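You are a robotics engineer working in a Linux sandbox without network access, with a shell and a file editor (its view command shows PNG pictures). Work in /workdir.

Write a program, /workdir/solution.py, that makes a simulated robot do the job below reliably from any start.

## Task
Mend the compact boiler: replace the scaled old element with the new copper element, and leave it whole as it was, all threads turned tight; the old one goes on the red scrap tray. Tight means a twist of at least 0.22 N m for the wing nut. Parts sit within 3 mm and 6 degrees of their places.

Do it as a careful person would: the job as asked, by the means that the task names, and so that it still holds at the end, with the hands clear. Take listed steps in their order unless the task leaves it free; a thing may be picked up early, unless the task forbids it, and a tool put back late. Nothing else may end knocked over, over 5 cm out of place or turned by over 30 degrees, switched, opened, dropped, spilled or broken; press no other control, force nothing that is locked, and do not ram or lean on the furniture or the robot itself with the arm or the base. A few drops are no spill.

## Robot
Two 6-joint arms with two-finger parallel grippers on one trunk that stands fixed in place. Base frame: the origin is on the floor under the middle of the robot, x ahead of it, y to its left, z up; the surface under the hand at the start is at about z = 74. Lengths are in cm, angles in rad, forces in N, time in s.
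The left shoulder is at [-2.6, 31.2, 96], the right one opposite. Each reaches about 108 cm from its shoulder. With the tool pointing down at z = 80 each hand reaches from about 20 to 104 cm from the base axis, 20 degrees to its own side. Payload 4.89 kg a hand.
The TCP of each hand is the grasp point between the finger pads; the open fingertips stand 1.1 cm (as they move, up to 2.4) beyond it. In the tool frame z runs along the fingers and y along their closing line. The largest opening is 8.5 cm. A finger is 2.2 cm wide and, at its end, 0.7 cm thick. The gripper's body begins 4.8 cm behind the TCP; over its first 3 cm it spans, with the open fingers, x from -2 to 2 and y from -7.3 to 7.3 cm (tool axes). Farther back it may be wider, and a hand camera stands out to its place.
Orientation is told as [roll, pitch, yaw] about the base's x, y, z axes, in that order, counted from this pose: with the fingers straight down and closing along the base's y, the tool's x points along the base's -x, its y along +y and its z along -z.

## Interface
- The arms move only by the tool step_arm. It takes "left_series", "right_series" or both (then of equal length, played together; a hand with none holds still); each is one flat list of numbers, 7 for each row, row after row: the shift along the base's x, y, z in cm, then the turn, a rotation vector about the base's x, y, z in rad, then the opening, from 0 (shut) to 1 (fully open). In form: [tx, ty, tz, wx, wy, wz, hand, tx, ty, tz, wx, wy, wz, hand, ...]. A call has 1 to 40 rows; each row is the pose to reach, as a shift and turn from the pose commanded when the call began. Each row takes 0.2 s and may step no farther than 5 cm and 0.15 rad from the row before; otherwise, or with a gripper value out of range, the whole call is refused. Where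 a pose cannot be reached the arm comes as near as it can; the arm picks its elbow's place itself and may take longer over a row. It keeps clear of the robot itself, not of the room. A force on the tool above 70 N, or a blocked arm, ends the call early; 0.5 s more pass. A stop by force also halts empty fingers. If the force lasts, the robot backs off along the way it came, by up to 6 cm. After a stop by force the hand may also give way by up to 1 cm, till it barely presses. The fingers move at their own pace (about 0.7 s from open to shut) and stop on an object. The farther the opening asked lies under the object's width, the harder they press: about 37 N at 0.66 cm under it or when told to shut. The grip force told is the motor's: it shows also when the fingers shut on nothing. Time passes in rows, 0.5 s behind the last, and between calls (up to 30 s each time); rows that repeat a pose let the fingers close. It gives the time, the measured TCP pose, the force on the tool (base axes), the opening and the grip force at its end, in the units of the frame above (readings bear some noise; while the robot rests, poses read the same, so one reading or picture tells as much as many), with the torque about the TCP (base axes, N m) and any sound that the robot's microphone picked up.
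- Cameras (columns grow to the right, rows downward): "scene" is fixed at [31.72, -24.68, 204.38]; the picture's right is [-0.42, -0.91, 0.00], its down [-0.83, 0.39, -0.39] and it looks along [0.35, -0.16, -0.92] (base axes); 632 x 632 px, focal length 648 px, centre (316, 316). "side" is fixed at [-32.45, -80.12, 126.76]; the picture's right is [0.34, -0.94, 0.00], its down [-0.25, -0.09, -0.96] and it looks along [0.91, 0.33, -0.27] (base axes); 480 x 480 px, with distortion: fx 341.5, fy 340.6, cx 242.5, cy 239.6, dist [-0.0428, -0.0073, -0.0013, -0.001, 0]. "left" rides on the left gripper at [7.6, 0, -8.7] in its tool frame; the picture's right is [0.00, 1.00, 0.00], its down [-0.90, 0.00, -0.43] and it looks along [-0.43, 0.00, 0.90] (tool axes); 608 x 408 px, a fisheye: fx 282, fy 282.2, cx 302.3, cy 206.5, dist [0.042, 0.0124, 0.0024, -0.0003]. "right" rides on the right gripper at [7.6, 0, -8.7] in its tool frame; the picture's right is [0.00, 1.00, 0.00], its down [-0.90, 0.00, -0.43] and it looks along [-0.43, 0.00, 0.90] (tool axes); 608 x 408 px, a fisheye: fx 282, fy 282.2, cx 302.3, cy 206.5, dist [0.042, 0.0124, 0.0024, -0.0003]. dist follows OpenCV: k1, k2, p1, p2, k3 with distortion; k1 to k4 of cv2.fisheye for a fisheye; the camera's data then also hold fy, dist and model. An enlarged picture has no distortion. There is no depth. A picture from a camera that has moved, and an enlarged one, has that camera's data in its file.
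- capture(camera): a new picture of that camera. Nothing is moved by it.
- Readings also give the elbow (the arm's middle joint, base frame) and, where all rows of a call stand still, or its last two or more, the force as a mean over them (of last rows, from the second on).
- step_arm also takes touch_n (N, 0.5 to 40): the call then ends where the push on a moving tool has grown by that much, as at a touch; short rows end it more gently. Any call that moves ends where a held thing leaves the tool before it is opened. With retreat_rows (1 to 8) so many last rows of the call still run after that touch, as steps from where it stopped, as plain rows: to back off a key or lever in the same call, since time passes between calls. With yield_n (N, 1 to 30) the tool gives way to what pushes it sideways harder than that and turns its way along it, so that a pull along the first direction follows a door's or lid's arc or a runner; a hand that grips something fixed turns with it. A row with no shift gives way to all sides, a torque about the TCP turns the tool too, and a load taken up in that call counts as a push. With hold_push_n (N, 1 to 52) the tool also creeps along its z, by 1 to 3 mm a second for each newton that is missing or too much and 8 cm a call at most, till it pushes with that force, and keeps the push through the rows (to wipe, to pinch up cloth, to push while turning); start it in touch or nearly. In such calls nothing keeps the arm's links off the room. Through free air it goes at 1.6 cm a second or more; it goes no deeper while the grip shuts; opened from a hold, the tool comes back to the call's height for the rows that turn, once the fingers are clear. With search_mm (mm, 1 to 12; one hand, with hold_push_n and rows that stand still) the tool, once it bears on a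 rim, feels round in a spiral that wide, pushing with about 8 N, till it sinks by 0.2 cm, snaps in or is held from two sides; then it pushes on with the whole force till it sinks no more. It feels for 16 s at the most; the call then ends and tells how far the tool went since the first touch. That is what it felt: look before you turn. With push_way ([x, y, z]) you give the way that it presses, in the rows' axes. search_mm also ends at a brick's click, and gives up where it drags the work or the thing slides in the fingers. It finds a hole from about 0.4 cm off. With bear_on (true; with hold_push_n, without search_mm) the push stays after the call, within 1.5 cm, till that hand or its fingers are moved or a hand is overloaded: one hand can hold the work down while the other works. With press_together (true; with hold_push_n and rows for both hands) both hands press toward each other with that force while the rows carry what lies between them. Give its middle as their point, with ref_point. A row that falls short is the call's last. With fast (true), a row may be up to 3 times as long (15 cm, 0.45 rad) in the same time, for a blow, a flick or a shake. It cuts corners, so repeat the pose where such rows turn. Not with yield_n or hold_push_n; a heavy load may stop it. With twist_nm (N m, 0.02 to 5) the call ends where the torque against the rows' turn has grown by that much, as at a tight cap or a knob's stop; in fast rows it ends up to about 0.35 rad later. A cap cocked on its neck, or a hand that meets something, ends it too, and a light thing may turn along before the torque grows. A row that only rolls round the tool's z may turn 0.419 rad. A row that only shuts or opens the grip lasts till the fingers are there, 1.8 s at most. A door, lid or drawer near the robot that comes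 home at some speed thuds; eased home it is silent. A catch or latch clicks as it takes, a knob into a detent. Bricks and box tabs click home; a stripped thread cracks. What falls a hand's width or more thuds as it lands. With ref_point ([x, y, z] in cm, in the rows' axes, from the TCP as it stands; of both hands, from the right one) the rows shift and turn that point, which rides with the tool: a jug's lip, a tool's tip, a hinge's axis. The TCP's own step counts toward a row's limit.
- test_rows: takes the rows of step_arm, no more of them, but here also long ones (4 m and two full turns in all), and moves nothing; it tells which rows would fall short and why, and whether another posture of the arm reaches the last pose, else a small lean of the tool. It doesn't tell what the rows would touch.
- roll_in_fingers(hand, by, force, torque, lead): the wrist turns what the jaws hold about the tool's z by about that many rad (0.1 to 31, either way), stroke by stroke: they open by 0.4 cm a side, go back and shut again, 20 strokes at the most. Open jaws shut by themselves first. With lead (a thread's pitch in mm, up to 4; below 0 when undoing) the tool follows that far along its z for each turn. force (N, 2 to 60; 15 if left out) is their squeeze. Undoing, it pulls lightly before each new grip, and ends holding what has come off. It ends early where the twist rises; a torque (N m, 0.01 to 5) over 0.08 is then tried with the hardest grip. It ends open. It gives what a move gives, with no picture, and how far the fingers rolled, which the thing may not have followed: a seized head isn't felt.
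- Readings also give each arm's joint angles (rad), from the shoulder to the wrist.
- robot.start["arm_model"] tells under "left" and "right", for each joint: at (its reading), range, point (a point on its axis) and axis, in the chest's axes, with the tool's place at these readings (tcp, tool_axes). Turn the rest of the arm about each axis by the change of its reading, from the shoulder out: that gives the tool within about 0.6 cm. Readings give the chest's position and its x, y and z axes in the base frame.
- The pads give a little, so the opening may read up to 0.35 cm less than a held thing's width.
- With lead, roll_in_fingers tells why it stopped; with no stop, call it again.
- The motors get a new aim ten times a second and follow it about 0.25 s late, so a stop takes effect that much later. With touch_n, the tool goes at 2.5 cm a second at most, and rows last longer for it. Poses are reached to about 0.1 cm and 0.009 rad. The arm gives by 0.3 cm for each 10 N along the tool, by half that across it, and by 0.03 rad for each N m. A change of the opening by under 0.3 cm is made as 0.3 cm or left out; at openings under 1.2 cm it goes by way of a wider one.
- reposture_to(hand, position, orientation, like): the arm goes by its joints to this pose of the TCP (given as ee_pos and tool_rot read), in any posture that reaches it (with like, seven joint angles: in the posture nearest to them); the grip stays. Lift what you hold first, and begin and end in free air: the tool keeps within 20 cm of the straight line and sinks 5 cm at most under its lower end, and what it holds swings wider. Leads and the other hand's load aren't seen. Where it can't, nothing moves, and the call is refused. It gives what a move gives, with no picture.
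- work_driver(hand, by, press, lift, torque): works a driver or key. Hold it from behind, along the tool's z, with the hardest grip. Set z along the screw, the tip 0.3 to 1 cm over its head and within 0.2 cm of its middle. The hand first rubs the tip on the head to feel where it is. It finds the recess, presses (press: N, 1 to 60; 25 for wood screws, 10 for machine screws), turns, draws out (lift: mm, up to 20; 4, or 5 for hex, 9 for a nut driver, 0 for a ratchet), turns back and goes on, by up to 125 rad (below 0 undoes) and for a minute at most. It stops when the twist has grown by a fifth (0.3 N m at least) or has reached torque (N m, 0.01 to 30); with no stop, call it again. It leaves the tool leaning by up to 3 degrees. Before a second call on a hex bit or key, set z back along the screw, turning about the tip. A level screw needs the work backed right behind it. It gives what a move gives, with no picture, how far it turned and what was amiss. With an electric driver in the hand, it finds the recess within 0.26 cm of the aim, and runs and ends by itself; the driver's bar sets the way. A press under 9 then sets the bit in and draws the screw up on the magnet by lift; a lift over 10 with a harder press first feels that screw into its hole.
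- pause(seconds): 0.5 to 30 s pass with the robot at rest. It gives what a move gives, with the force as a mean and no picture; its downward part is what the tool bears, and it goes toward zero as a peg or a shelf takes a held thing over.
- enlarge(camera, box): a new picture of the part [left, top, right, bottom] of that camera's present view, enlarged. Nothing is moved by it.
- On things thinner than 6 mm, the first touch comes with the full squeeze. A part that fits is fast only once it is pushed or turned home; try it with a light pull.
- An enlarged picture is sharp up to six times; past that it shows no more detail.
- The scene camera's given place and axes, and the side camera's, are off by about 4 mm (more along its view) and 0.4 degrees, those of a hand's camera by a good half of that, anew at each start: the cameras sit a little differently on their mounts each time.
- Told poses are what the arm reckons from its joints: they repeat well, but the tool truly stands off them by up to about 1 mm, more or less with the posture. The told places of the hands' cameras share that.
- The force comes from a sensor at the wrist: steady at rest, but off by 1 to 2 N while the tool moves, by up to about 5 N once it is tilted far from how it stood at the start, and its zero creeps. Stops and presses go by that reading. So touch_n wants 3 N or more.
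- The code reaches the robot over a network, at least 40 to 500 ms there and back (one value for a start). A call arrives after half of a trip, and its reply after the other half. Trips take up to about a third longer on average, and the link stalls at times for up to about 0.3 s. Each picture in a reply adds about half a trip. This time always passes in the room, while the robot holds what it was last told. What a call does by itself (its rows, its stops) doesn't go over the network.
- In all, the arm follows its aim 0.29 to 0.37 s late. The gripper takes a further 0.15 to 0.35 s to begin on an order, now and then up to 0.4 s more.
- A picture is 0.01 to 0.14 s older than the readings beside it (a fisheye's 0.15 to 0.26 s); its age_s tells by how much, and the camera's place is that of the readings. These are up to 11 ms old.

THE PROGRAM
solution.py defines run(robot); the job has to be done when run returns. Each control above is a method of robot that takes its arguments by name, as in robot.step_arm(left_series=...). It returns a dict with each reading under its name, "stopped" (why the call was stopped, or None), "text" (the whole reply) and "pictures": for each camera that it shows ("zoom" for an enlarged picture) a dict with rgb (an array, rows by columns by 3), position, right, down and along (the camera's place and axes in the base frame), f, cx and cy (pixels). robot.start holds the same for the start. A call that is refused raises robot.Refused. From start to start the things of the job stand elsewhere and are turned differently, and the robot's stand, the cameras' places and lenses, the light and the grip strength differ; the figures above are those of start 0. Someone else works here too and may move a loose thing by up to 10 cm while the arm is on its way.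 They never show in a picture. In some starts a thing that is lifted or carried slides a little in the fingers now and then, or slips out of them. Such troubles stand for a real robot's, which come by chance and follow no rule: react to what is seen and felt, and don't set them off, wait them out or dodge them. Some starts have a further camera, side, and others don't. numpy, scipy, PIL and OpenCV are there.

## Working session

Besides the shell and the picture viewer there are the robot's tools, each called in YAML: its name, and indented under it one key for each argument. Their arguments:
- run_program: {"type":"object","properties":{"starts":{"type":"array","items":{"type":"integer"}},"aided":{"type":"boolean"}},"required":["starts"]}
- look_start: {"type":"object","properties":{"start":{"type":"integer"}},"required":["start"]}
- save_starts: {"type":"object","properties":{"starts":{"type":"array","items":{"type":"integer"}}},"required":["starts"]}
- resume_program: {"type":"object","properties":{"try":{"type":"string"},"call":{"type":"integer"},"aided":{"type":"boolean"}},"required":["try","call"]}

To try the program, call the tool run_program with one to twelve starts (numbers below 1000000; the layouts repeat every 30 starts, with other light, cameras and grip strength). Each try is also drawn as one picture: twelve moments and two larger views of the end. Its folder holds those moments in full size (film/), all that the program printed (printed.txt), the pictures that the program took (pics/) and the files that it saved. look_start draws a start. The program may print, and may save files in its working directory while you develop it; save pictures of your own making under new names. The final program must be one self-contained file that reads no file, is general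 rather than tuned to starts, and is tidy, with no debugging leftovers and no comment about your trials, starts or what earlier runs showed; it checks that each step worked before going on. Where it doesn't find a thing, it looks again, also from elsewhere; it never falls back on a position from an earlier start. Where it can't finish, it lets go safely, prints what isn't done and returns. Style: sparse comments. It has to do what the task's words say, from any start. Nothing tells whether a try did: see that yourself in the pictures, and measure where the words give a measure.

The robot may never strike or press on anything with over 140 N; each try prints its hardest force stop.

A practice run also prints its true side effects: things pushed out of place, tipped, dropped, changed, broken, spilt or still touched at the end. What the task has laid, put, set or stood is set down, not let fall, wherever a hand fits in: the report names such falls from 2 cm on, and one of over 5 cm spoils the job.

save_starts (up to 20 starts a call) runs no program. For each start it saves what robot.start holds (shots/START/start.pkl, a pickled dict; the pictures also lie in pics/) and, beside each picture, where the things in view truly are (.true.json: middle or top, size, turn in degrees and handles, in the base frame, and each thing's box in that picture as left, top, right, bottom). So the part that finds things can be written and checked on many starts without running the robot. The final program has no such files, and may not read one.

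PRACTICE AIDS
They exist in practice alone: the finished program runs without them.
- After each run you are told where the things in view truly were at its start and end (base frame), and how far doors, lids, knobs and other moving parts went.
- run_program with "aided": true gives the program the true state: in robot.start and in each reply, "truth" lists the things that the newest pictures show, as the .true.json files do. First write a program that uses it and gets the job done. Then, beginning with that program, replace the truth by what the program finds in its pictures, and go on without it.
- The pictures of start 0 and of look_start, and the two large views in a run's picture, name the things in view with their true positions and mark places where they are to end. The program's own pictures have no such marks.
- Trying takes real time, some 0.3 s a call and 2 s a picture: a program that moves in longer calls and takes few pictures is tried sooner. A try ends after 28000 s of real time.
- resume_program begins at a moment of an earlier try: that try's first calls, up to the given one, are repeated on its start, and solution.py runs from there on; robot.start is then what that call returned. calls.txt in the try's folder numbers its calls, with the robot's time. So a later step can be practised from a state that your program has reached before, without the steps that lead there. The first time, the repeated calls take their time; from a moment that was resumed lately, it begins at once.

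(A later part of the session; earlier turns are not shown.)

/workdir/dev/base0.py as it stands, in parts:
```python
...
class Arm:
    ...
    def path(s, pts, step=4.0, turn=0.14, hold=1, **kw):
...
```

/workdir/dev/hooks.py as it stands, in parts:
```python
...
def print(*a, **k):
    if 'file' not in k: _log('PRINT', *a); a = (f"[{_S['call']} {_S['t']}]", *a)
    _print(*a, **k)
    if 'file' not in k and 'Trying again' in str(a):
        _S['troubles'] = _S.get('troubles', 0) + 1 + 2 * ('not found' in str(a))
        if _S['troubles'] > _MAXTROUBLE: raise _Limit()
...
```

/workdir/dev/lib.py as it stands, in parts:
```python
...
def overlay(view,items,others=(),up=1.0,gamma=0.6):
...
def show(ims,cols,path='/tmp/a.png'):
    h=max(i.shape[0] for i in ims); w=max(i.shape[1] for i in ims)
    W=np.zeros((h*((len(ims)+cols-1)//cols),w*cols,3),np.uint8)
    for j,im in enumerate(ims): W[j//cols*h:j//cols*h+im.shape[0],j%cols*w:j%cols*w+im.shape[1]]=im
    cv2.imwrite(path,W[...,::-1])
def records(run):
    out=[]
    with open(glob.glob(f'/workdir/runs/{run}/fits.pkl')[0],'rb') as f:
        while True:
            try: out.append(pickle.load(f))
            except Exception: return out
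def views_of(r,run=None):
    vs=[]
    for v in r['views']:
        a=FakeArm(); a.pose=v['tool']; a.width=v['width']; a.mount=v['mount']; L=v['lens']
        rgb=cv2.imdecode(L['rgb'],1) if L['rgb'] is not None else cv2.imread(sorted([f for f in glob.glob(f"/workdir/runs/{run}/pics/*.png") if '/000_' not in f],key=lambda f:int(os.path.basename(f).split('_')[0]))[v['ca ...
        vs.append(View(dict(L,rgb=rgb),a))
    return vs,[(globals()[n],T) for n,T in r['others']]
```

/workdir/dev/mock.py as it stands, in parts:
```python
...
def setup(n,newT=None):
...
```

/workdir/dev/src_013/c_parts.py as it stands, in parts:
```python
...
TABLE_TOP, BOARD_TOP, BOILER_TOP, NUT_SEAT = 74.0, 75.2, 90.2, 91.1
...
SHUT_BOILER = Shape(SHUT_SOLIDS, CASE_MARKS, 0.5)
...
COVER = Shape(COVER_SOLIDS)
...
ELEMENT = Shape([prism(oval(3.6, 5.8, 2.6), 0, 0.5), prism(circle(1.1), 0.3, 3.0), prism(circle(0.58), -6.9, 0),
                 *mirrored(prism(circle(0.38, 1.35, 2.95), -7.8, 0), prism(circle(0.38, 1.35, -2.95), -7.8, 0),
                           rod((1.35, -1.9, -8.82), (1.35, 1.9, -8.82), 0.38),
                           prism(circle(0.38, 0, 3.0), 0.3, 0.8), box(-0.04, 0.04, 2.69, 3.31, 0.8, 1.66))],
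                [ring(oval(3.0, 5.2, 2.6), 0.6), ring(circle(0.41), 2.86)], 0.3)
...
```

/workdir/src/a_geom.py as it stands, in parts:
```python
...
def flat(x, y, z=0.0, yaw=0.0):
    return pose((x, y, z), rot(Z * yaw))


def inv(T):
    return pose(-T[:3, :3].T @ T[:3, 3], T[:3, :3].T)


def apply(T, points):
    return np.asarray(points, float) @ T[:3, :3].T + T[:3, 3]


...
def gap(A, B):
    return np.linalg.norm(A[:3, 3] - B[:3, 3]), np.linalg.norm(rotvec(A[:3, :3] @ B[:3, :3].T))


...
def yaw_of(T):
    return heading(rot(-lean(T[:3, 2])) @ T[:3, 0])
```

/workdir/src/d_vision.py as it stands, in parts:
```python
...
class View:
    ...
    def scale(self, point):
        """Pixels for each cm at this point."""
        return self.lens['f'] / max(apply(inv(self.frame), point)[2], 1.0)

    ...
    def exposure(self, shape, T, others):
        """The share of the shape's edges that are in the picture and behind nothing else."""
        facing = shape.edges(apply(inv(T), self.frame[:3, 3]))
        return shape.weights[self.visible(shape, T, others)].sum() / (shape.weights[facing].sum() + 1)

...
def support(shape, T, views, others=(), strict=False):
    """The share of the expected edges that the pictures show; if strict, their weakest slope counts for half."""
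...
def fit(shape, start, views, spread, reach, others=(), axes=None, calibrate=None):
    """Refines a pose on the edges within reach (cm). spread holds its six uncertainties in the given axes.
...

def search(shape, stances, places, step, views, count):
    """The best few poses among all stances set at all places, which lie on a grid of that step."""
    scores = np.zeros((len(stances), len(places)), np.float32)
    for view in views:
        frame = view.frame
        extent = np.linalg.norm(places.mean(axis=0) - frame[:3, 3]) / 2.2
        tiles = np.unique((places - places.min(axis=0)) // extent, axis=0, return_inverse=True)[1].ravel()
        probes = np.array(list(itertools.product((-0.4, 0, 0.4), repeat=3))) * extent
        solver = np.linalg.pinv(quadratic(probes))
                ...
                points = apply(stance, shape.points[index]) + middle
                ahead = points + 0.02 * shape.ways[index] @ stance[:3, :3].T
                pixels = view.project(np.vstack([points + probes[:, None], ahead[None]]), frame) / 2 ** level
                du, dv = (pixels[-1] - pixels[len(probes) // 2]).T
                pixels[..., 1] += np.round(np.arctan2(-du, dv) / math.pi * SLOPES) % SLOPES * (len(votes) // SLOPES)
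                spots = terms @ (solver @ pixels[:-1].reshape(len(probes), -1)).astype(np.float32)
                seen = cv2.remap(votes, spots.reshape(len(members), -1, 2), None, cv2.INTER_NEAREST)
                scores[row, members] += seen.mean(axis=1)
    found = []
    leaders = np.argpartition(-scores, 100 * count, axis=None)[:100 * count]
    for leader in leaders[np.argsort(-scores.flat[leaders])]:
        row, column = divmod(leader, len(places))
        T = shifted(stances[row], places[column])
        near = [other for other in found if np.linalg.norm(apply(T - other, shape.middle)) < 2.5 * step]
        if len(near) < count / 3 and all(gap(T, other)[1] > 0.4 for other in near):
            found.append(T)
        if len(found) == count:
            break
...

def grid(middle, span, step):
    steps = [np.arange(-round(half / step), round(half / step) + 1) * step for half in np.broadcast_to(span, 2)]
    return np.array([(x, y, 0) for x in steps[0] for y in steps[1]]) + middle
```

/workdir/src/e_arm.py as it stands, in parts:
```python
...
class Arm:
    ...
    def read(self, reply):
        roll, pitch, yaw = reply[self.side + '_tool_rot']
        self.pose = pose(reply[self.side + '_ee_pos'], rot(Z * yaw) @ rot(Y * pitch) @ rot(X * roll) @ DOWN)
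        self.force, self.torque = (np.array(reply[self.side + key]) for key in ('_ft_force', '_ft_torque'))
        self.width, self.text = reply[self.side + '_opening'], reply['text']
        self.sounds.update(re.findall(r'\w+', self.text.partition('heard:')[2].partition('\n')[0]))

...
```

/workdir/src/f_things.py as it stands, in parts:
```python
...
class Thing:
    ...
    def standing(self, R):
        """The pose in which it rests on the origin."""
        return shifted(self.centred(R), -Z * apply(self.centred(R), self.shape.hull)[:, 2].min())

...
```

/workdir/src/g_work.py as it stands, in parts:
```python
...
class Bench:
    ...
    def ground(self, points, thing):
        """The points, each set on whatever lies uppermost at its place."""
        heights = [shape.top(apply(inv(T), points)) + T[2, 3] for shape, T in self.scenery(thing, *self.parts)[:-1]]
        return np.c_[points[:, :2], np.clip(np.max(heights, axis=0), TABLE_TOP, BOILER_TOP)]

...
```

View /workdir/runs/015_start31/film.png

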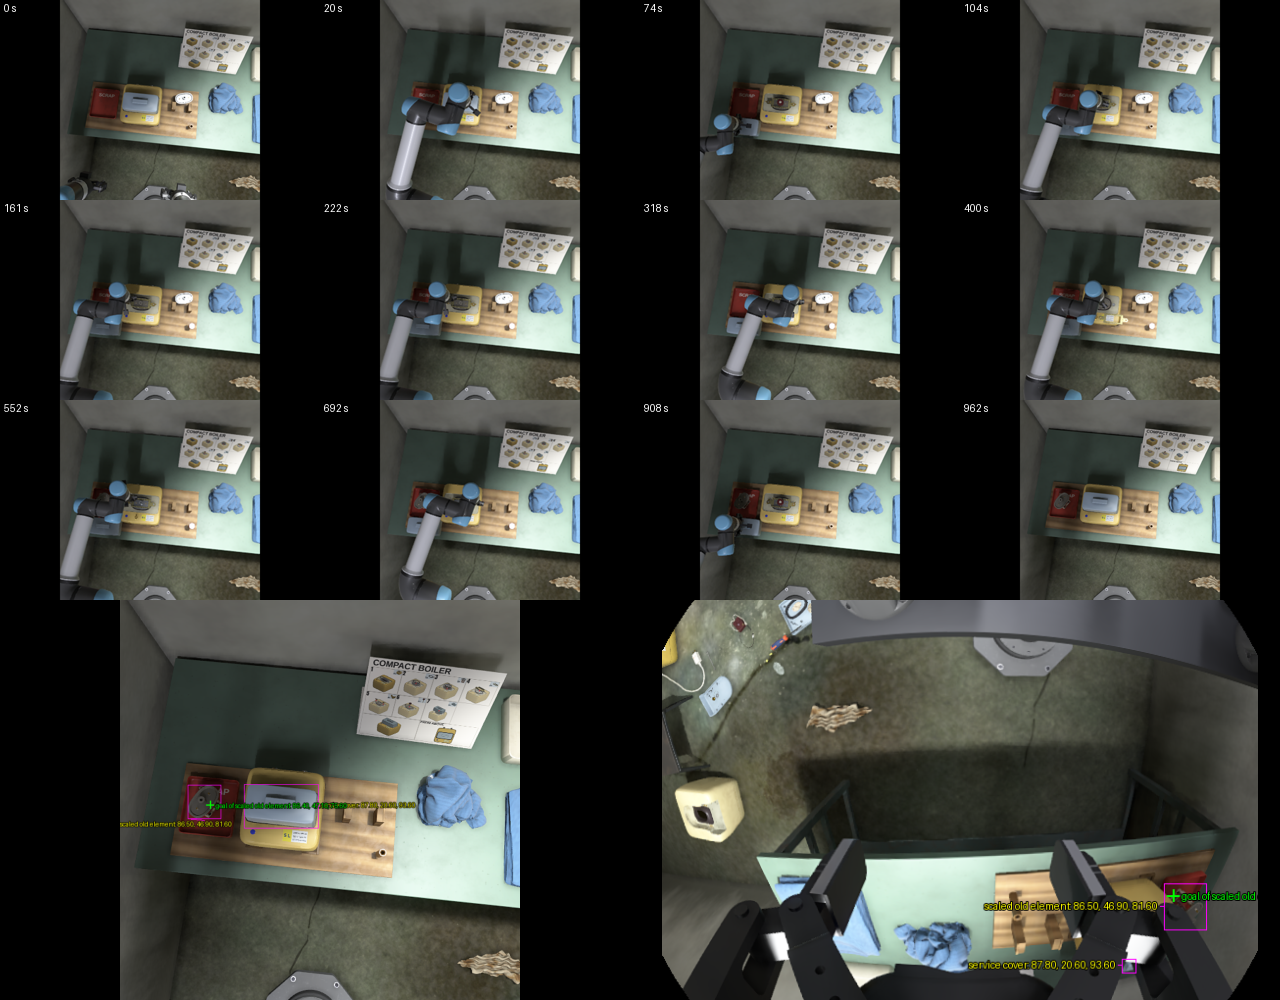

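```bash
cd /workdir && grep -v " n=" runs/015_start31/log.txt | cut -c1-190
```

```text
[   9   20.4] calibrate boiler: seen 0.41 at [0. 0. 0.] yaw -0.0 moved [ 0.49 -0.05  0.  ] ERR [-1.17 -0.17  0.3 ] yaw -0.1 tilt 0.0/0 [-0.91  0.38 -0.53  0.49  2.59 -0.21]
[   9   20.4] >> locate new element
[  11   26.1] scan new element cpu 5 0.53 [  7.39 -26.9   81.28] t0.03 | 0.53 [  7.39 -26.9   81.28] t0.03 | 0.53 [  7.39 -26.9   81.28] t0.03 | 0.31 [  8.43 -28.95  79.67] t0.78 ERR [ 0.08 
[  15   44.4] measure new element cpu 4 0.38 [  7.24 -26.71  81.68] t0.02 | 0.37 [  7.23 -26.71  81.68] t0.02 | 0.37 [  7.23 -26.71  81.69] t0.02 | 0.28 [  7.26 -26.84  81.71] t0.07 ERR [-0.
[  15   44.4] >> pick cover (2.6, 0.0)
[  17   56.2] check cover: seen 0.37 at [ 0.12 -0.01 89.4 ] yaw 0.2 moved [ 0.12 -0.    0.  ] ERR [ 0.25 -0.05 -0.02] yaw 0.1 tilt 0.0/0 
[  23   66.3] >> put ('board', array([-16. ,  24. ,  75.2]), 0.0)
[  23   66.3] >> lower ('board', array([-16. ,  24. ,  75.2]), 0.0)
[  25   74.3] check_grip cover: seen 0.61 at [-16.14  24.18  78.04] yaw 179.8 moved [-0.14  0.13  0.27] ERR [-0.08  0.26  0.31] yaw -0.3 tilt 1.3/1 
[  27   77.7] << lower True height 0.46 ERR [-0.1   0.21  0.33] yaw 0.1 tilt 0.3/1
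[  30   81.8] check cover: seen 0.36 at [-16.1   23.83  75.2 ] yaw -179.9 moved [-0.07 -0.16  0.  ] ERR [-0.15  0.04 -0.03] yaw -0.0 tilt 0.0/0 
[  36   98.1] calibrate boiler: seen 0.69 at [-0.03  0.04  0.  ] yaw 0.2 moved [-0.03  0.04  0.  ] ERR [-1.2  -0.13  0.3 ] yaw 0.1 tilt 0.0/0 [-0.25  0.27  0.   -0.08  0.01 -0.1 ]
[  36   98.1] >> pick thermostat (4.0, 0.0)
[  38  103.6] check thermostat: seen 0.77 at [-0.03  0.09 93.25] yaw -0.5 moved [-0.01  0.05  0.  ] ERR [0.09 0.03 0.08] yaw -0.6 tilt 0.0/0 
[  44  115.1] >> put ('tube', array([0., 0., 0.]), 0.0)
[  44  115.1] >> lower ('tube', array([0., 0., 0.]), 0.0)
[  46  120.0] check_grip thermostat: seen 0.81 at [-10.14 -33.07  93.17] yaw -17.9 moved [ 0.06  0.06 -0.01] ERR [ 0.12 -0.01  0.11] yaw -3.0 tilt 0.9/0 
[  47  120.0] check tube: seen 0.89 at [-10.16 -32.97  83.6 ] yaw 3.2 moved [0.03 0.14 0.  ]  
[  50  127.3] << lower True height 0.09 ERR [ 0.07 -0.07  0.12] yaw 0.1 tilt 0.4/1
[  53  131.2] check thermostat: seen 0.74 at [-10.12 -33.02  83.6 ] yaw -15.8 moved [0.03 0.   0.  ] ERR [ 0.1  -0.05  0.03] yaw -0.9 tilt 0.0/0 
[  53  131.2] >> unscrew left wing nut
[  55  136.4] check left wing nut: seen 0.81 at [-0.04  7.82 91.1 ] yaw 0.1 moved [ 0.02 -0.02  0.  ] ERR [ 0.1  -0.05 -0.05] yaw -0.0 tilt 0.0/0 
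[  75  240.3] >> put ('boiler', array([-8.8,  5.3, 90.2]), 0.0)
[  75  240.3] >> lower ('boiler', array([-8.8,  5.3, 90.2]), 0.0)
[  77  242.9] check_grip left wing nut: seen 0.80 at [-8.76  5.38 92.69] yaw -88.7 moved [ 0.1   0.07 -0.02] ERR [-0.    0.08  0.05] yaw 0.2 tilt 0.3/0 
[  78  242.9] check boiler: seen 0.62 at [0.06 0.03 0.  ] yaw -0.0 moved [ 0.08 -0.01  0.  ] ERR [-1.22 -0.14  0.3 ] yaw -0.1 tilt 0.0/0 
[  80  246.8] << lower True height -0.02 ERR [-0.03 -0.   -0.06] yaw -0.2 tilt 0.3/0
[  83  250.9] check left wing nut: seen 0.84 at [-8.77  5.29 90.2 ] yaw -90.3 moved [ 0.04 -0.02  0.  ] ERR [ 0.01 -0.01  0.05] yaw -0.3 tilt 0.0/0 
[  83  250.9] >> unscrew right wing nut
[  85  255.6] check right wing nut: seen 0.87 at [ 0.04 -7.77 91.1 ] yaw -0.1 moved [-0.01  0.    0.  ] ERR [ 0.07 -0.01 -0.05] yaw -0.2 tilt 0.0/0 
[ 105  360.0] >> put ('boiler', array([-8.8,  2. , 90.2]), 0.0)
[ 105  360.0] >> lower ('boiler', array([-8.8,  2. , 90.2]), 0.0)
[ 107  362.8] check_grip right wing nut: seen 0.80 at [-8.63  2.12 92.87] yaw -89.3 moved [0.09 0.07 0.08] ERR [-0.    0.03  0.03] yaw -0.4 tilt 0.4/0 
[ 108  362.8] check boiler: seen 0.60 at [0.08 0.04 0.  ] yaw 0.3 moved [0.03 0.02 0.  ] ERR [-1.19 -0.12  0.3 ] yaw 0.2 tilt 0.0/0 
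[ 110  366.9] << lower True height -0.01 ERR [0.02 0.02 0.05] yaw -0.0 tilt 0.4/0
[ 113  370.8] check right wing nut: seen 0.85 at [-8.69  2.03 90.2 ] yaw -89.9 moved [0.02 0.01 0.  ] ERR [0.04 0.03 0.05] yaw -0.0 tilt 0.0/0 
[ 113  370.8] >> pick clamp frame (5.6, 0.0)
[ 115  375.6] check clamp frame: seen 0.62 at [ 0.1  0.  90.8] yaw 0.2 moved [ 0.01 -0.04  0.  ] ERR [ 0.03 -0.05 -0.01] yaw 0.1 tilt 0.0/0 
[ 121  385.3] >> put ('boiler', array([-8.8, -8.6, 90.2]), 0.0)
[ 121  385.3] >> lower ('boiler', array([-8.8, -8.6, 90.2]), 0.0)
[ 123  388.1] check_grip clamp frame: seen 0.65 at [-8.6  -8.61 92.81] yaw 0.4 moved [0.09 0.04 0.08] ERR [0.08 0.01 0.1 ] yaw 0.4 tilt 0.3/1 
[ 124  388.1] check boiler: seen 0.62 at [0.11 0.05 0.  ] yaw 0.2 moved [0.02 0.01 0.  ] ERR [-1.17 -0.11  0.3 ] yaw 0.1 tilt 0.0/0 
[ 126  392.2] << lower True height 0.11 ERR [ 0.05 -0.02  0.1 ] yaw -0.1 tilt 0.2/1
[ 129  396.1] check clamp frame: seen 0.61 at [-8.68 -8.53 90.2 ] yaw -0.1 moved [-0.06  0.01  0.  ] ERR [ 0.09 -0.01 -0.01] yaw -0.2 tilt 0.0/0 
[ 129  396.1] >> pick old element (2.16, 0.0)
[ 131  399.8] check old element: seen 0.63 at [ 0.12  0.06 90.2 ] yaw -0.1 moved [0.01 0.01 0.  ] ERR [0.04 0.02 0.  ] yaw -0.2 tilt 0.0/0 
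[ 137  410.5] >> put ('scrap tray', array([0. , 0. , 9.6]), 0.0)
[ 137  410.5] >> lower ('scrap tray', array([0. , 0. , 9.6]), 0.0)
[ 139  415.2] check_grip old element: seen 0.68 at [-0.04 26.61 87.33] yaw 60.5 moved [-0.12  0.04  0.01] ERR [-0.04 -0.    0.13] yaw 0.4 tilt 0.5/0 
[ 140  415.2] check scrap tray: seen 0.68 at [-0.06 26.56 75.2 ] yaw 0.3 moved [-0.06  0.06  0.  ] ERR [ 0.03 -0.03  0.  ] yaw 0.2 tilt 0.0/0 
[ 142  419.2] << lower True height 0.05 ERR [0.03 0.04 0.15] yaw 0.4 tilt 0.2/0
[ 145  423.1] check old element: seen 0.62 at [ 0.16 26.4  84.8 ] yaw 60.0 moved [ 0.14 -0.11  0.  ] ERR [0.15 0.02 0.1 ] yaw -0.1 tilt 0.0/1 
[ 145  423.1] >> pick new element (2.16, 0.15)
[ 147  429.4] check new element: seen 0.30 at [  7.07 -26.52  84.9 ] yaw 15.2 moved [-0.21  0.14  0.  ] ERR [-0.36  0.22  0.6 ] yaw 1.1 tilt 0.0/1 
[ 147  429.4] PRINT Trying again: the new element is not where it was.
[ 148  432.3] >> locate new element
[ 150  434.9] scan new element cpu 6 0.32 [ 12.2  -29.09  79.44] t1.07 | 0.27 [ 10.88 -27.36  80.52] t0.88 | 0.26 [ 10.26 -28.75  80.12] t0.92 | 0.23 [ 11.64 -28.96  78.46] t0.59 ERR [ 4.89 
[ 154  451.9] measure new element cpu 4 0.56 [  7.37 -26.76  81.36] t0.02 | 0.56 [  7.37 -26.76  81.36] t0.02 | 0.19 [  8.31 -26.84  81.92] t0.29 | 0.10 [ 12.07 -28.77  79.37] t1.11 ERR [-0.
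[ 154  451.9] >> pick new element (2.16, 0.15)
[ 156  462.1] check new element: seen 0.38 at [  7.37 -26.68  84.46] yaw 14.6 moved [0.02 0.01 0.  ] ERR [-0.06  0.08  0.16] yaw 0.5 tilt 0.0/1 
[ 161  470.4] >> put ('boiler', array([ 0. ,  0. , 90.2]), 0.0)
[ 161  470.4] >> lower ('boiler', array([ 0. ,  0. , 90.2]), 0.0)
[ 163  475.2] check_grip new element: seen 0.53 at [  0.12   0.12 101.66] yaw -1.1 moved [ 0.04  0.04 -0.05] ERR [0.08 0.07 0.07] yaw -0.2 tilt 2.1/2 
[ 164  475.2] check boiler: seen 0.58 at [0.05 0.05 0.  ] yaw 0.3 moved [-0.06 -0.    0.  ] ERR [-1.23 -0.12  0.3 ] yaw 0.2 tilt 0.0/0 
[ 167  481.3] check_grip new element: seen 0.60 at [ 0.08  0.01 92.42] yaw 0.2 moved [ 0.04 -0.02  0.  ] ERR [ 0.12 -0.05  0.12] yaw -0.9 tilt 0.3/0 
[ 168  481.3] check boiler: seen 0.62 at [0.08 0.07 0.  ] yaw 0.1 moved [0.03 0.03 0.  ] ERR [-1.19 -0.09  0.3 ] yaw 0.0 tilt 0.0/0 
[ 171  485.9] << lower True height 0.08 ERR [ 0.11 -0.04  0.08] yaw -1.0 tilt 0.3/0
[ 174  489.8] check new element: seen 0.54 at [ 0.08  0.04 90.2 ] yaw 0.3 moved [0.01 0.02 0.  ] ERR [ 0.11 -0.01  0.  ] yaw -0.8 tilt 0.0/0 
[ 175  489.8] check boiler: seen 0.64 at [0.06 0.08 0.  ] yaw -0.0 moved [-0.02  0.01  0.  ] ERR [-1.21 -0.08  0.3 ] yaw -0.1 tilt 0.0/0 
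[ 175  489.8] >> pick clamp frame (5.6, 0.0)
[ 177  495.0] check clamp frame: seen 0.61 at [-8.67 -8.54 90.2 ] yaw -0.1 moved [ 0.01 -0.01  0.  ] ERR [ 0.11 -0.02 -0.01] yaw -0.2 tilt 0.0/0 
[ 182  503.8] >> put ('boiler', array([ 0. ,  0. , 90.8]), 0.0)
[ 182  503.8] >> lower ('boiler', array([ 0. ,  0. , 90.8]), 0.0)
[ 184  506.6] check_grip clamp frame: seen 0.65 at [ 0.18  0.23 94.22] yaw -0.0 moved [ 0.05  0.08 -0.03] ERR [-0.01 -0.01  0.11] yaw -0.1 tilt 0.0/0 
[ 185  506.6] check boiler: seen 0.77 at [0.06 0.04 0.  ] yaw 0.1 moved [ 0.01 -0.04  0.  ] ERR [-1.21 -0.13  0.3 ] yaw 0.0 tilt 0.0/0 
[ 188  512.3] << lower True height 0.1 ERR [ 0.02 -0.03  0.09] yaw -0.1 tilt 0.1/0
[ 191  516.2] check clamp frame: seen 0.68 at [ 0.11 -0.01 90.8 ] yaw 0.0 moved [ 0.02 -0.02  0.  ] ERR [ 0.04 -0.06 -0.01] yaw -0.1 tilt 0.0/0 
[ 192  516.2] check boiler: seen 0.72 at [0.09 0.04 0.  ] yaw 0.1 moved [0.02 0.   0.  ] ERR [-1.18 -0.12  0.3 ] yaw 0.0 tilt 0.0/0 
[ 192  516.2] >> tighten left wing nut
[ 192  516.2] >> pick left wing nut (1.47, 0.0)
[ 194  521.8] check left wing nut: seen 0.83 at [-8.72  5.47 90.2 ] yaw -89.9 moved [0.04 0.18 0.  ] ERR [0.05 0.07 0.05] yaw -0.0 tilt 0.0/0 
[ 199  530.0] >> put ('boiler', array([ 0. ,  7.8, 91.1]), 0.0)
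[ 199  530.0] >> lower ('boiler', array([ 0. ,  7.8, 91.1]), 0.0)
[ 201  532.8] check_grip left wing nut: seen 0.77 at [-0.    7.88 94.35] yaw -89.5 moved [-0.05  0.1  -0.02] ERR [0.03 0.02 0.01] yaw 0.4 tilt 0.1/0 
[ 202  532.8] check boiler: seen 0.62 at [0.07 0.03 0.  ] yaw 0.3 moved [-0.02 -0.01  0.  ] ERR [-1.2  -0.13  0.3 ] yaw 0.2 tilt 0.0/0 
[ 206  542.0] << lower True height 0.73 ERR [ 0.05  0.07 -0.01] yaw -0.1 tilt 0.8/0
[ 211  554.6] check left wing nut: seen 0.88 at [-0.    7.75 91.78] yaw 101.4 moved [-0.03 -0.09  0.  ] ERR [ 0.04 -0.11  0.04] yaw 0.3 tilt 0.0/0 
[ 213  563.5] check left wing nut: seen 0.87 at [-0.03  7.88 91.78] yaw 101.4 moved [-0.04  0.13  0.  ] ERR [-0.    0.02  0.04] yaw 0.3 tilt 0.0/0 
[ 246  678.7] >> tighten right wing nut
[ 246  678.7] >> pick right wing nut (1.47, 0.0)
[ 248  681.3] check right wing nut: seen 0.84 at [-8.72  2.03 90.2 ] yaw -89.9 moved [-0.02  0.    0.  ] ERR [0.02 0.04 0.05] yaw 0.0 tilt 0.0/0 
[ 253  689.5] >> put ('boiler', array([ 0. , -7.8, 91.1]), 0.0)
[ 253  689.5] >> lower ('boiler', array([ 0. , -7.8, 91.1]), 0.0)
[ 255  692.4] check_grip right wing nut: seen 0.81 at [ 0.12 -7.68 94.39] yaw -104.6 moved [ 0.04  0.08 -0.02] ERR [ 0.02  0.08 -0.06] yaw 0.3 tilt 0.9/1 
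[ 256  692.4] check boiler: seen 0.67 at [0.05 0.09 0.  ] yaw 0.1 moved [-0.02  0.05  0.  ] ERR [-1.22 -0.08  0.3 ] yaw -0.0 tilt 0.0/0 
[ 259  697.2] << lower True height 0.73 ERR [ 0.04  0.07 -0.02] yaw 0.0 tilt 0.4/0
[ 264  709.5] check right wing nut: seen 0.87 at [-0.01 -7.84 91.78] yaw 94.9 moved [-0.06 -0.13  0.  ] ERR [-0.08 -0.08 -0.06] yaw -0.2 tilt 0.0/0 
[ 266  718.3] check right wing nut: seen 0.87 at [ 0.01 -7.71 91.78] yaw 94.9 moved [0.01 0.13 0.  ] ERR [-0.07  0.05 -0.06] yaw -0.2 tilt 0.0/0 
[ 304  837.1] >> tighten left wing nut
[ 306  842.5] check left wing nut: seen 0.87 at [-0.05  7.91 91.1 ] yaw -103.0 moved [-0.03 -0.03  0.  ] ERR [-0.02  0.05 -0.05] yaw -0.1 tilt 0.0/0 
[ 315  855.6] >> pick thermostat (4.0, 0.0)
[ 317  861.5] check thermostat: seen 0.70 at [-10.07 -33.04  83.6 ] yaw -15.6 moved [ 0.05 -0.02  0.  ] ERR [ 0.15 -0.06  0.03] yaw -0.7 tilt 0.0/0 
[ 323  872.4] >> put ('new element', array([0.  , 0.  , 3.05]), 0.0)
[ 323  872.4] >> lower ('new element', array([0.  , 0.  , 3.05]), 0.0)
[ 325  877.3] check_grip thermostat: seen 0.77 at [  0.01   0.17 102.92] yaw -2.0 moved [-0.06  0.08  0.06] ERR [ 0.06 -0.    0.05] yaw -1.1 tilt 0.6/0 
[ 326  877.3] check new element: seen 0.57 at [-0.    0.06 90.2 ] yaw 1.1 moved [-0.05  0.01  0.  ] ERR [0.03 0.01 0.  ] yaw -0.0 tilt 0.0/0 
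[ 329  884.5] << lower True height 0.15 ERR [ 0.15 -0.05  0.03] yaw 1.0 tilt 0.1/1
[ 331  888.4] >> press thermostat
[ 340  900.2] check thermostat: seen 0.76 at [ 0.07  0.11 93.25] yaw 0.7 moved [0.04 0.01 0.  ] ERR [0.09 0.06 0.08] yaw 1.6 tilt 0.0/0 
[ 340  900.2] >> pick cover (2.6, 0.0)
[ 342  906.2] check cover: seen 0.53 at [-15.94  23.75  75.2 ] yaw -179.6 moved [ 0.16 -0.08  0.  ] ERR [ 0.01 -0.04 -0.03] yaw 0.3 tilt 0.0/0 
[ 347  914.9] >> put ('boiler', array([ 0. ,  0. , 89.4]), 0.0)
[ 347  914.9] >> lower ('boiler', array([ 0. ,  0. , 89.4]), 0.0)
[ 349  922.9] check_grip cover: seen 0.64 at [ 0.19  0.17 96.92] yaw -0.1 moved [ 0.09  0.13 -0.08] ERR [ 0.08  0.13 -0.1 ] yaw -0.2 tilt 0.4/0 
[ 350  922.9] check boiler hidden
[ 353  929.7] << lower True height 0.17 ERR [-0.    0.13 -0.05] yaw -0.1 tilt 0.2/1
[ 355  933.6] >> press cover
[ 365  946.7] check cover: seen 0.61 at [ 0.06  0.13 89.4 ] yaw -0.2 moved [-0.02  0.05  0.  ] ERR [ 0.08  0.08 -0.02] yaw -0.3 tilt 0.0/0 
[ 367  952.3] check scrap tray: seen 0.66 at [-0.08 26.56 75.2 ] yaw 0.2 moved [-0.02 -0.    0.  ] ERR [ 0.01 -0.03  0.  ] yaw 0.1 tilt 0.0/0 
[ 369  954.5] check old element: seen 0.62 at [ 0.17 26.4  84.8 ] yaw 60.1 moved [0.02 0.01 0.  ] ERR [0.17 0.03 0.1 ] yaw -0.0 tilt 0.0/1 
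[ 370  962.0] PRINT The boiler is mended.
```

```bash
cd /workdir && cat dev/lib.py && grep -h "calibrate" runs/01[345]*/log.txt | sed -E 's/ at .*tilt [0-9./]+//' | cut -c1-150; grep -E "scan|measure|new element" runs/015_start34/log.txt | grep -v " n=" | cut -c1-230
```

```text
import glob,os,pickle
import numpy as np
np.set_printoptions(precision=3, suppress=True, linewidth=170)
for _f in sorted(glob.glob('/workdir/src/[a-z]_*.py')):
    exec(compile(open(_f).read(),_f,'exec'),globals())
class FakeArm:
    def __init__(s): s.mount=np.zeros(6); s.width=8.5; s.pose=np.eye(4); s.part=None
def load(run,arm=None,widths={}):
    out=[]
    for i,s in enumerate(pickle.load(open(f'/workdir/runs/{run}/shots.pkl','rb'))):
        if arm: arm.pose=pose(s['p'],s['R']); arm.width=widths.get(i,8.5)
        v=View(s['pic'],arm); v.tag=s['tag']; v.truth=s.get('truth'); v.tool=pose(s['p'],s['R']); out.append(v)
    return out
def overlay(view,items,others=(),up=1.0,gamma=0.6):
    im=(255*(view.rgb/255.)**gamma).astype(np.uint8)
    im=cv2.resize(im,None,fx=up,fy=up,interpolation=cv2.INTER_CUBIC)
    for k,(shape,T) in enumerate(items):
        idx=view.visible(shape,T,[o for j,o in enumerate(items) if j!=k]+list(others))
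        if not len(idx): continue
        px,n=view.normals(apply(T,shape.points[idx]),shape.ways[idx]@T[:3,:3].T)
        tr=view.match(px,n,max(1,0.035*view.scale(apply(T,shape.middle))))[1]
        for p,nn,t in zip(px,n,tr):
            p=(p+.5)*up-.5; d=np.array([nn[1],-nn[0]])*2
            cv2.line(im,tuple(((p-d)*16).astype(int).tolist()),tuple(((p+d)*16).astype(int).tolist()),(0,255,0) if t>0.4 else (255,0,255),1,cv2.LINE_AA,4)
    return im
def show(ims,cols,path='/tmp/a.png'):
    h=max(i.shape[0] for i in ims); w=max(i.shape[1] for i in ims)
    W=np.zeros((h*((len(ims)+cols-1)//cols),w*cols,3),np.uint8)
    for j,im in enumerate(ims): W[j//cols*h:j//cols*h+im.shape[0],j%cols*w:j%cols*w+im.shape[1]]=im
    cv2.imwrite(path,W[...,::-1])
def records(run):
    out=[]
    with open(glob.glob(f'/workdir/runs/{run}/fits.pkl')[0],'rb') as f:
        while True:
            try: out.append(pickle.load(f))
            except Exception: return out
def views_of(r,run=None):
    vs=[]
    for v in r['views']:
        a=FakeArm(); a.pose=v['tool']; a.width=v['width']; a.mount=v['mount']; L=v['lens']
        rgb=cv2.imdecode(L['rgb'],1) if L['rgb'] is not None else cv2.imread(sorted([f for f in glob.glob(f"/workdir/runs/{run}/pics/*.png") if '/000_' not in f],key=lambda f:int(os.path.basename(f).split('_')[0]))[v['call']])[...,::-1]
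        vs.append(View(dict(L,rgb=rgb),a))
    return vs,[(globals()[n],T) for n,T in r['others']]
[   9   20.7] calibrate boiler: seen 0.40 [-0.35 -0.21  0.05 -1.29  0.61  0.11]
[  34   72.0] calibrate boiler: seen 0.74 [-0.18  0.14  0.18 -0.29 -0.12 -0.05]
[   9   20.6] calibrate boiler: seen 0.39 [-0.09 -0.31 -0.06 -1.27  0.54 -0.07]
[  34   75.7] calibrate boiler: seen 0.72 [ 0.07  0.07 -0.03 -0.38 -0.06 -0.05]
[   9   22.2] calibrate boiler: seen 0.38 [ 0.14 -0.21 -0.19 -0.85  0.49 -0.36]
[  34   81.6] calibrate boiler: seen 0.72 [ 0.41  0.16 -0.25 -0.   -0.15 -0.1 ]
[  58  137.5] calibrate boiler: seen 0.66 [-0.03  0.26 -0.05  0.74  0.14  0.16]
[   9   22.6] calibrate boiler: seen 0.38 [-0.41  0.15 -0.35  0.51  1.38 -0.15]
[  34   85.3] calibrate boiler: seen 0.66 [-0.11  0.11 -0.1   0.15  0.18 -0.06]
[ 170  476.9] calibrate boiler: seen 0.68 [ 0.12  0.08 -0.09 -0.07 -0.05  0.01]
[   9   20.3] calibrate boiler: seen 0.39 [-0.38 -0.21  0.   -1.27  0.7   0.02]
[  36   88.5] calibrate boiler: seen 0.73 [-0.17  0.14  0.19 -0.31 -0.2  -0.04]
[   9   20.4] calibrate boiler: seen 0.41 [-0.91  0.38 -0.53  0.49  2.59 -0.21]
[  36   98.1] calibrate boiler: seen 0.69 [-0.25  0.27  0.   -0.08  0.01 -0.1 ]
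[   9   21.9] calibrate boiler: seen 0.42 [-0.58  0.27 -0.28  0.49  1.99 -0.11]
[  38  112.7] calibrate boiler: seen 0.70 [-0.12  0.21  0.1   0.01  0.1  -0.06]
[   9   21.9] >> locate new element
[  11   27.9] scan new element cpu 5 0.28 [  4.91 -38.69  81.88] t2.41 | 0.22 [  2.26 -39.01  81.7 ] t1.96 | 0.20 [  6.18 -37.66  79.94] t2.45 | 0.19 [  6.23 -39.27  78.99] t2.43 ERR [  9.45 -11.28   0.68] yaw -28.4 tilt 137.9/1
[  13   41.8] scan new element cpu 5 0.53 [ -5.19 -27.89  81.23] t0.01 | 0.53 [ -5.19 -27.89  81.23] t0.01 | 0.39 [ -6.52 -29.14  79.64] t0.17 | 0.36 [ -5.03 -27.84  80.72] t0.11 ERR [-0.14 -0.02  0.03] yaw 0.2 tilt 0.7/1
[  17   57.8] measure new element cpu 4 0.49 [ -5.04 -27.86  81.58] t0.02 | 0.49 [ -5.04 -27.86  81.58] t0.02 | 0.49 [ -5.04 -27.86  81.58] t0.02 | 0.49 [ -5.04 -27.86  81.58] t0.02 ERR [0.01 0.01 0.38] yaw 1.1 tilt 1.1/1
[ 147  451.9] >> pick new element (2.16, 0.0)
[ 149  458.8] check new element: seen 0.44 at [ -5.03 -27.7   84.68] yaw 14.2 moved [-0.01  0.11  0.  ] ERR [-0.07  0.27  0.38] yaw 0.5 tilt 0.0/1 
[ 156  472.5] check_grip new element: seen 0.67 at [  0.16  -0.08 101.47] yaw -0.3 moved [ 0.13 -0.01 -0.27] ERR [0.1  0.04 0.08] yaw 0.1 tilt 1.3/1 
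[ 160  479.0] check_grip new element: seen 0.71 at [ 0.13  0.02 92.42] yaw 0.5 moved [-0.02  0.01 -0.01] ERR [0.07 0.02 0.12] yaw -0.1 tilt 0.1/0 
[ 167  488.9] check new element: seen 0.60 at [ 0.12 -0.02 90.2 ] yaw 0.6 moved [ 0.01 -0.02  0.  ] ERR [0.06 0.08 0.  ] yaw -0.1 tilt 0.0/0 
[ 311  891.4] >> put ('new element', array([0.  , 0.  , 3.05]), 0.0)
[ 311  891.4] >> lower ('new element', array([0.  , 0.  , 3.05]), 0.0)
[ 314  896.3] check new element: seen 0.65 at [-0.01  0.09 90.2 ] yaw 0.8 moved [-0.05  0.06  0.  ] ERR [0.03 0.09 0.  ] yaw 0.2 tilt 0.0/0 
```

```bash
cd /workdir && cat > /tmp/v1.py <<'E'
import sys; sys.path.insert(0,'dev')
from lib import *
ims=[]
for run,calls in (('015_start31',(147,150,156)),('015_start34',(11,13,149))):
    R=records(run)
    good=[r for r in R if r['kind']=='measure'][-1]['T']
    for r in R:
        if r['call'] in calls and r['name']=='new element':
            vs,oth=views_of(r,run); v=vs[0]
            print(run,r['call'],v.rgb.shape,support(ELEMENT,good,vs,oth),support(ELEMENT,good,vs,oth,True),v.exposure(ELEMENT,good,oth))
            ims.append(overlay(v,[(ELEMENT,good)],oth,up=600/v.rgb.shape[1],gamma=0.8))
show(ims,3)
E
python /tmp/v1.py
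```

```text
015_start31 147 (608, 608, 3) 0.5203666003825822 0.46281431649601523 0.9420352966485706
015_start31 150 (408, 608, 3) 0.49278724801837365 0.4567615373658996 0.9390070771645908
015_start31 156 (608, 608, 3) 0.48016373144654206 0.4332002931322026 0.9123040282769233
015_start34 11 (408, 608, 3) 0.5420585032474655 0.5153112524312917 0.9941019415559185
015_start34 13 (408, 608, 3) 0.42699558317454284 0.4006727002145752 0.9978091719099775
015_start34 149 (608, 608, 3) 0.34303592640330594 0.25613006057623317 0.9280174282383145
```

View /tmp/a.png

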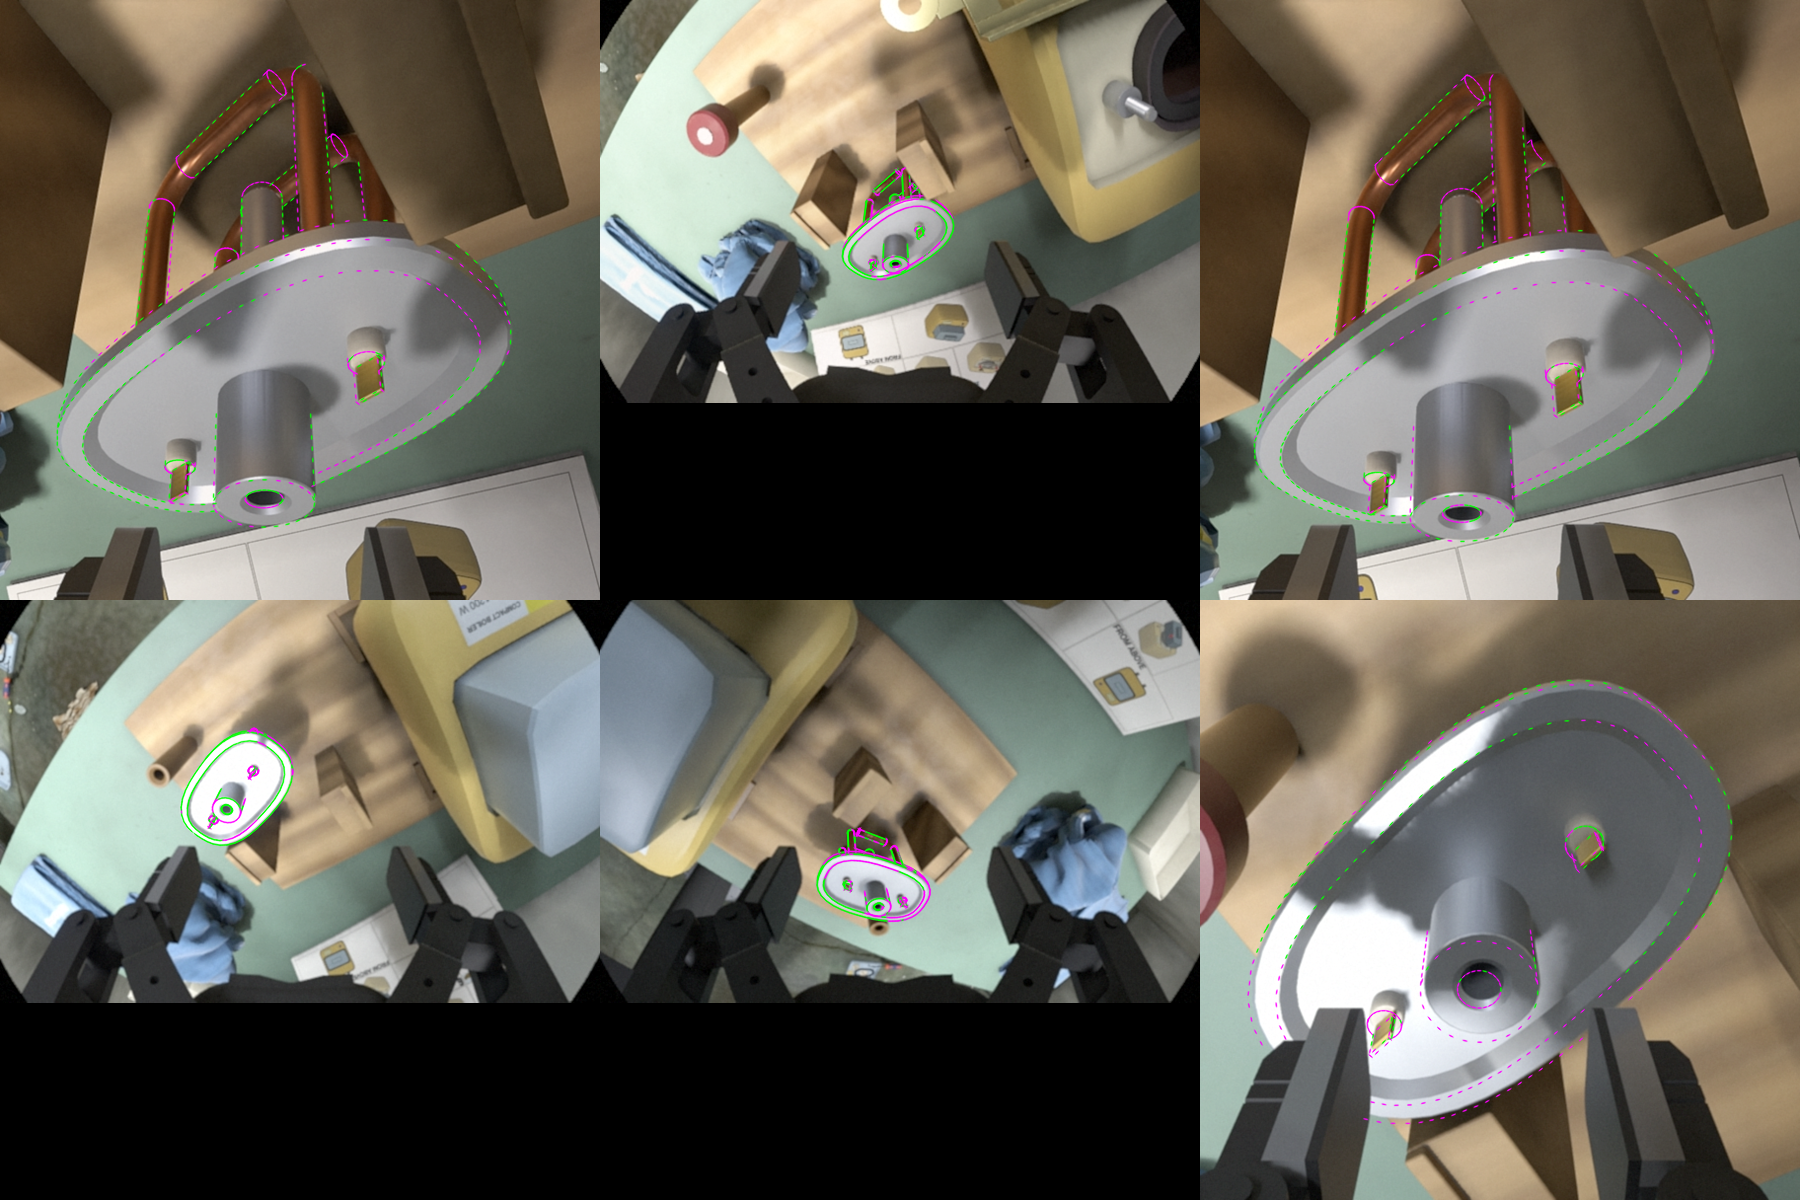

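```bash
cd /workdir && cat > /tmp/v2.py <<'E'
import sys,time; sys.path.insert(0,'dev')
import lib
from lib import *
import inspect
src=open('src/d_vision.py').read()
a=src.index('def search'); b=src.index('def grid')
exec(src[a:b].replace('def search','def search2').replace("    found = []\n","    return scores\n    found = []\n"),lib.__dict__)
import mock
for run,calls,n in (('015_start31',(11,150),1),('015_start34',(11,13),4)):
    R=records(run)
    good=[r for r in R if r['kind']=='measure'][-1]['T']
    for r in R:
        if r['call'] in calls and r['name']=='new element':
            j,B=mock.setup(n); j.board.T=j.boiler.T=r['board']; j.tray.T=r['board']@flat(0,26.5,BOARD_TOP)
            thing=j.new; shape=ELEMENT; step=shape.radius/11
            vs,oth=views_of(r,run)
            mid=apply(r['board'],(2,-26,81)) if r['call']<100 else apply(good,shape.middle)
            places=j.ground(grid(mid,13,step),thing); st=[thing.standing(R_) for R_ in thing.attitudes]
            S=lib.search2(shape,st,places,step,vs,24)
            m=apply(good,shape.middle); near=np.flatnonzero(np.linalg.norm(places[:,:2]-m[:2],axis=1)<1.5)
            rows=[i for i,s in enumerate(st) if min(gap(s,good)[1],gap(s,good@flat(0,0,0,math.pi))[1])<0.2]
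            sub=S[np.ix_(rows,near)]; top=sub.max()
            print(run,r['call'],S.shape,'best',S.max(),'true',top,'rank',(S>top).sum(),'rows above',(S.max(1)>top).sum(),places[near][:,2], 'px/step',step*vs[0].scale(m))
E
python /tmp/v2.py
```

```text
015_start31 11 (1374, 1089) best 0.27550295 true 0.24841084 rank 8 rows above 5 [75.2 75.2 75.2 75.2 75.2 75.2 75.2 75.2 75.2 75.2 75.2 75.2] px/step 7.5302536241066145
015_start31 150 (1374, 1089) best 0.26227966 true 0.14976275 rank 860 rows above 260 [75.2 75.2 75.2 75.2 75.2 75.2 75.2 75.2 75.2] px/step 8.231648404152283
015_start34 11 (1374, 1089) best 0.30540547 true 0.17066754 rank 1382 rows above 287 [75.2 75.2 75.2 75.2 75.2 75.2 75.2 75.2 75.2 75.2] px/step 9.030597614550372
015_start34 13 (1374, 1089) best 0.34539542 true 0.32497755 rank 3 rows above 3 [75.2 75.2 75.2 75.2 75.2 75.2 75.2 75.2 75.2 75.2] px/step 7.820017925632855
```

```bash
cd /workdir && cat dev/ed.py && cat > /tmp/v3.py <<'E'
import sys,time; sys.path.insert(0,'dev')
from lib import *
for run in ('014_start0','015_start31','015_start34'):
    R=records(run); C=[r for r in R if r['kind']=='calibrate']; true=C[1]['T']; r=C[0]
    vs,oth=views_of(r,run)
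    for label,m in (('zero',np.zeros(6)),('true',C[1]['views'][0]['mount'])):
        for v in vs: v.arm.mount=m.copy()
        T,_=fit(SHUT_BOILER,r['start'],vs,[1.5,1.5,0,0,0,0.04],2.0); T,s=fit(SHUT_BOILER,T,vs,[.5,.5,0,0,0,0.02],0.6)
        print(run,label,round(s,2),(inv(true)@T)[:2,3],round(math.degrees(yaw_of(inv(true)@T)),2))
        c=[x for x in R if x['name']=='cover'][0]; v2,o2=views_of(c,run); v2[0].arm.mount=m.copy()
        Tc,s=fit(COVER,T@flat(0,0,89.4),v2,[.6,.6,0,0,0,.15],.6,o2); print('    cover',round(s,2),(inv(true)@Tc)[:2,3])
show([overlay(v,[(SHUT_BOILER,true)],up=600/v.rgb.shape[1],gamma=0.8) for v in vs]+[overlay(v2[0],[(COVER,Tc)],o2)],2)
E
python /tmp/v3.py
```

```text
def sub(f,a,b,n=1):
    f=f if '/' in f else [g for g in __import__('glob').glob('/workdir/src/'+f+'_*.py')][0]
    s=open(f).read(); assert s.count(a)>=1,(f,a)
    if n==1: assert s.count(a)==1,(f,a,s.count(a))
    open(f,'w').write(s.replace(a,b))
def span(f,a,b,new):
    f=f if '/' in f else [g for g in __import__('glob').glob('/workdir/src/'+f+'_*.py')][0]
    s=open(f).read(); i=s.index(a); j=s.index(b,i) if b else len(s)
    open(f,'w').write(s[:i]+new+s[j:])
014_start0 zero 0.07 [ 0.198 -0.415] 1.27
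    cover 0.07 [ 0.371 -0.437]
014_start0 true 0.08 [ 0.254 -0.108] 2.29
    cover 0.09 [ 0.442 -0.281]
015_start31 zero 0.26 [-0.137 -0.296] -0.34
    cover 0.6 [-0.286  0.328]
015_start31 true 0.33 [0.036 0.071] 0.66
    cover 0.61 [0.006 0.075]
015_start34 zero 0.33 [ 0.09  -0.073] -0.14
    cover 0.39 [-0.221  0.192]
015_start34 true 0.3 [-0.003  0.032] 0.0
    cover 0.58 [-0.01   0.069]
```

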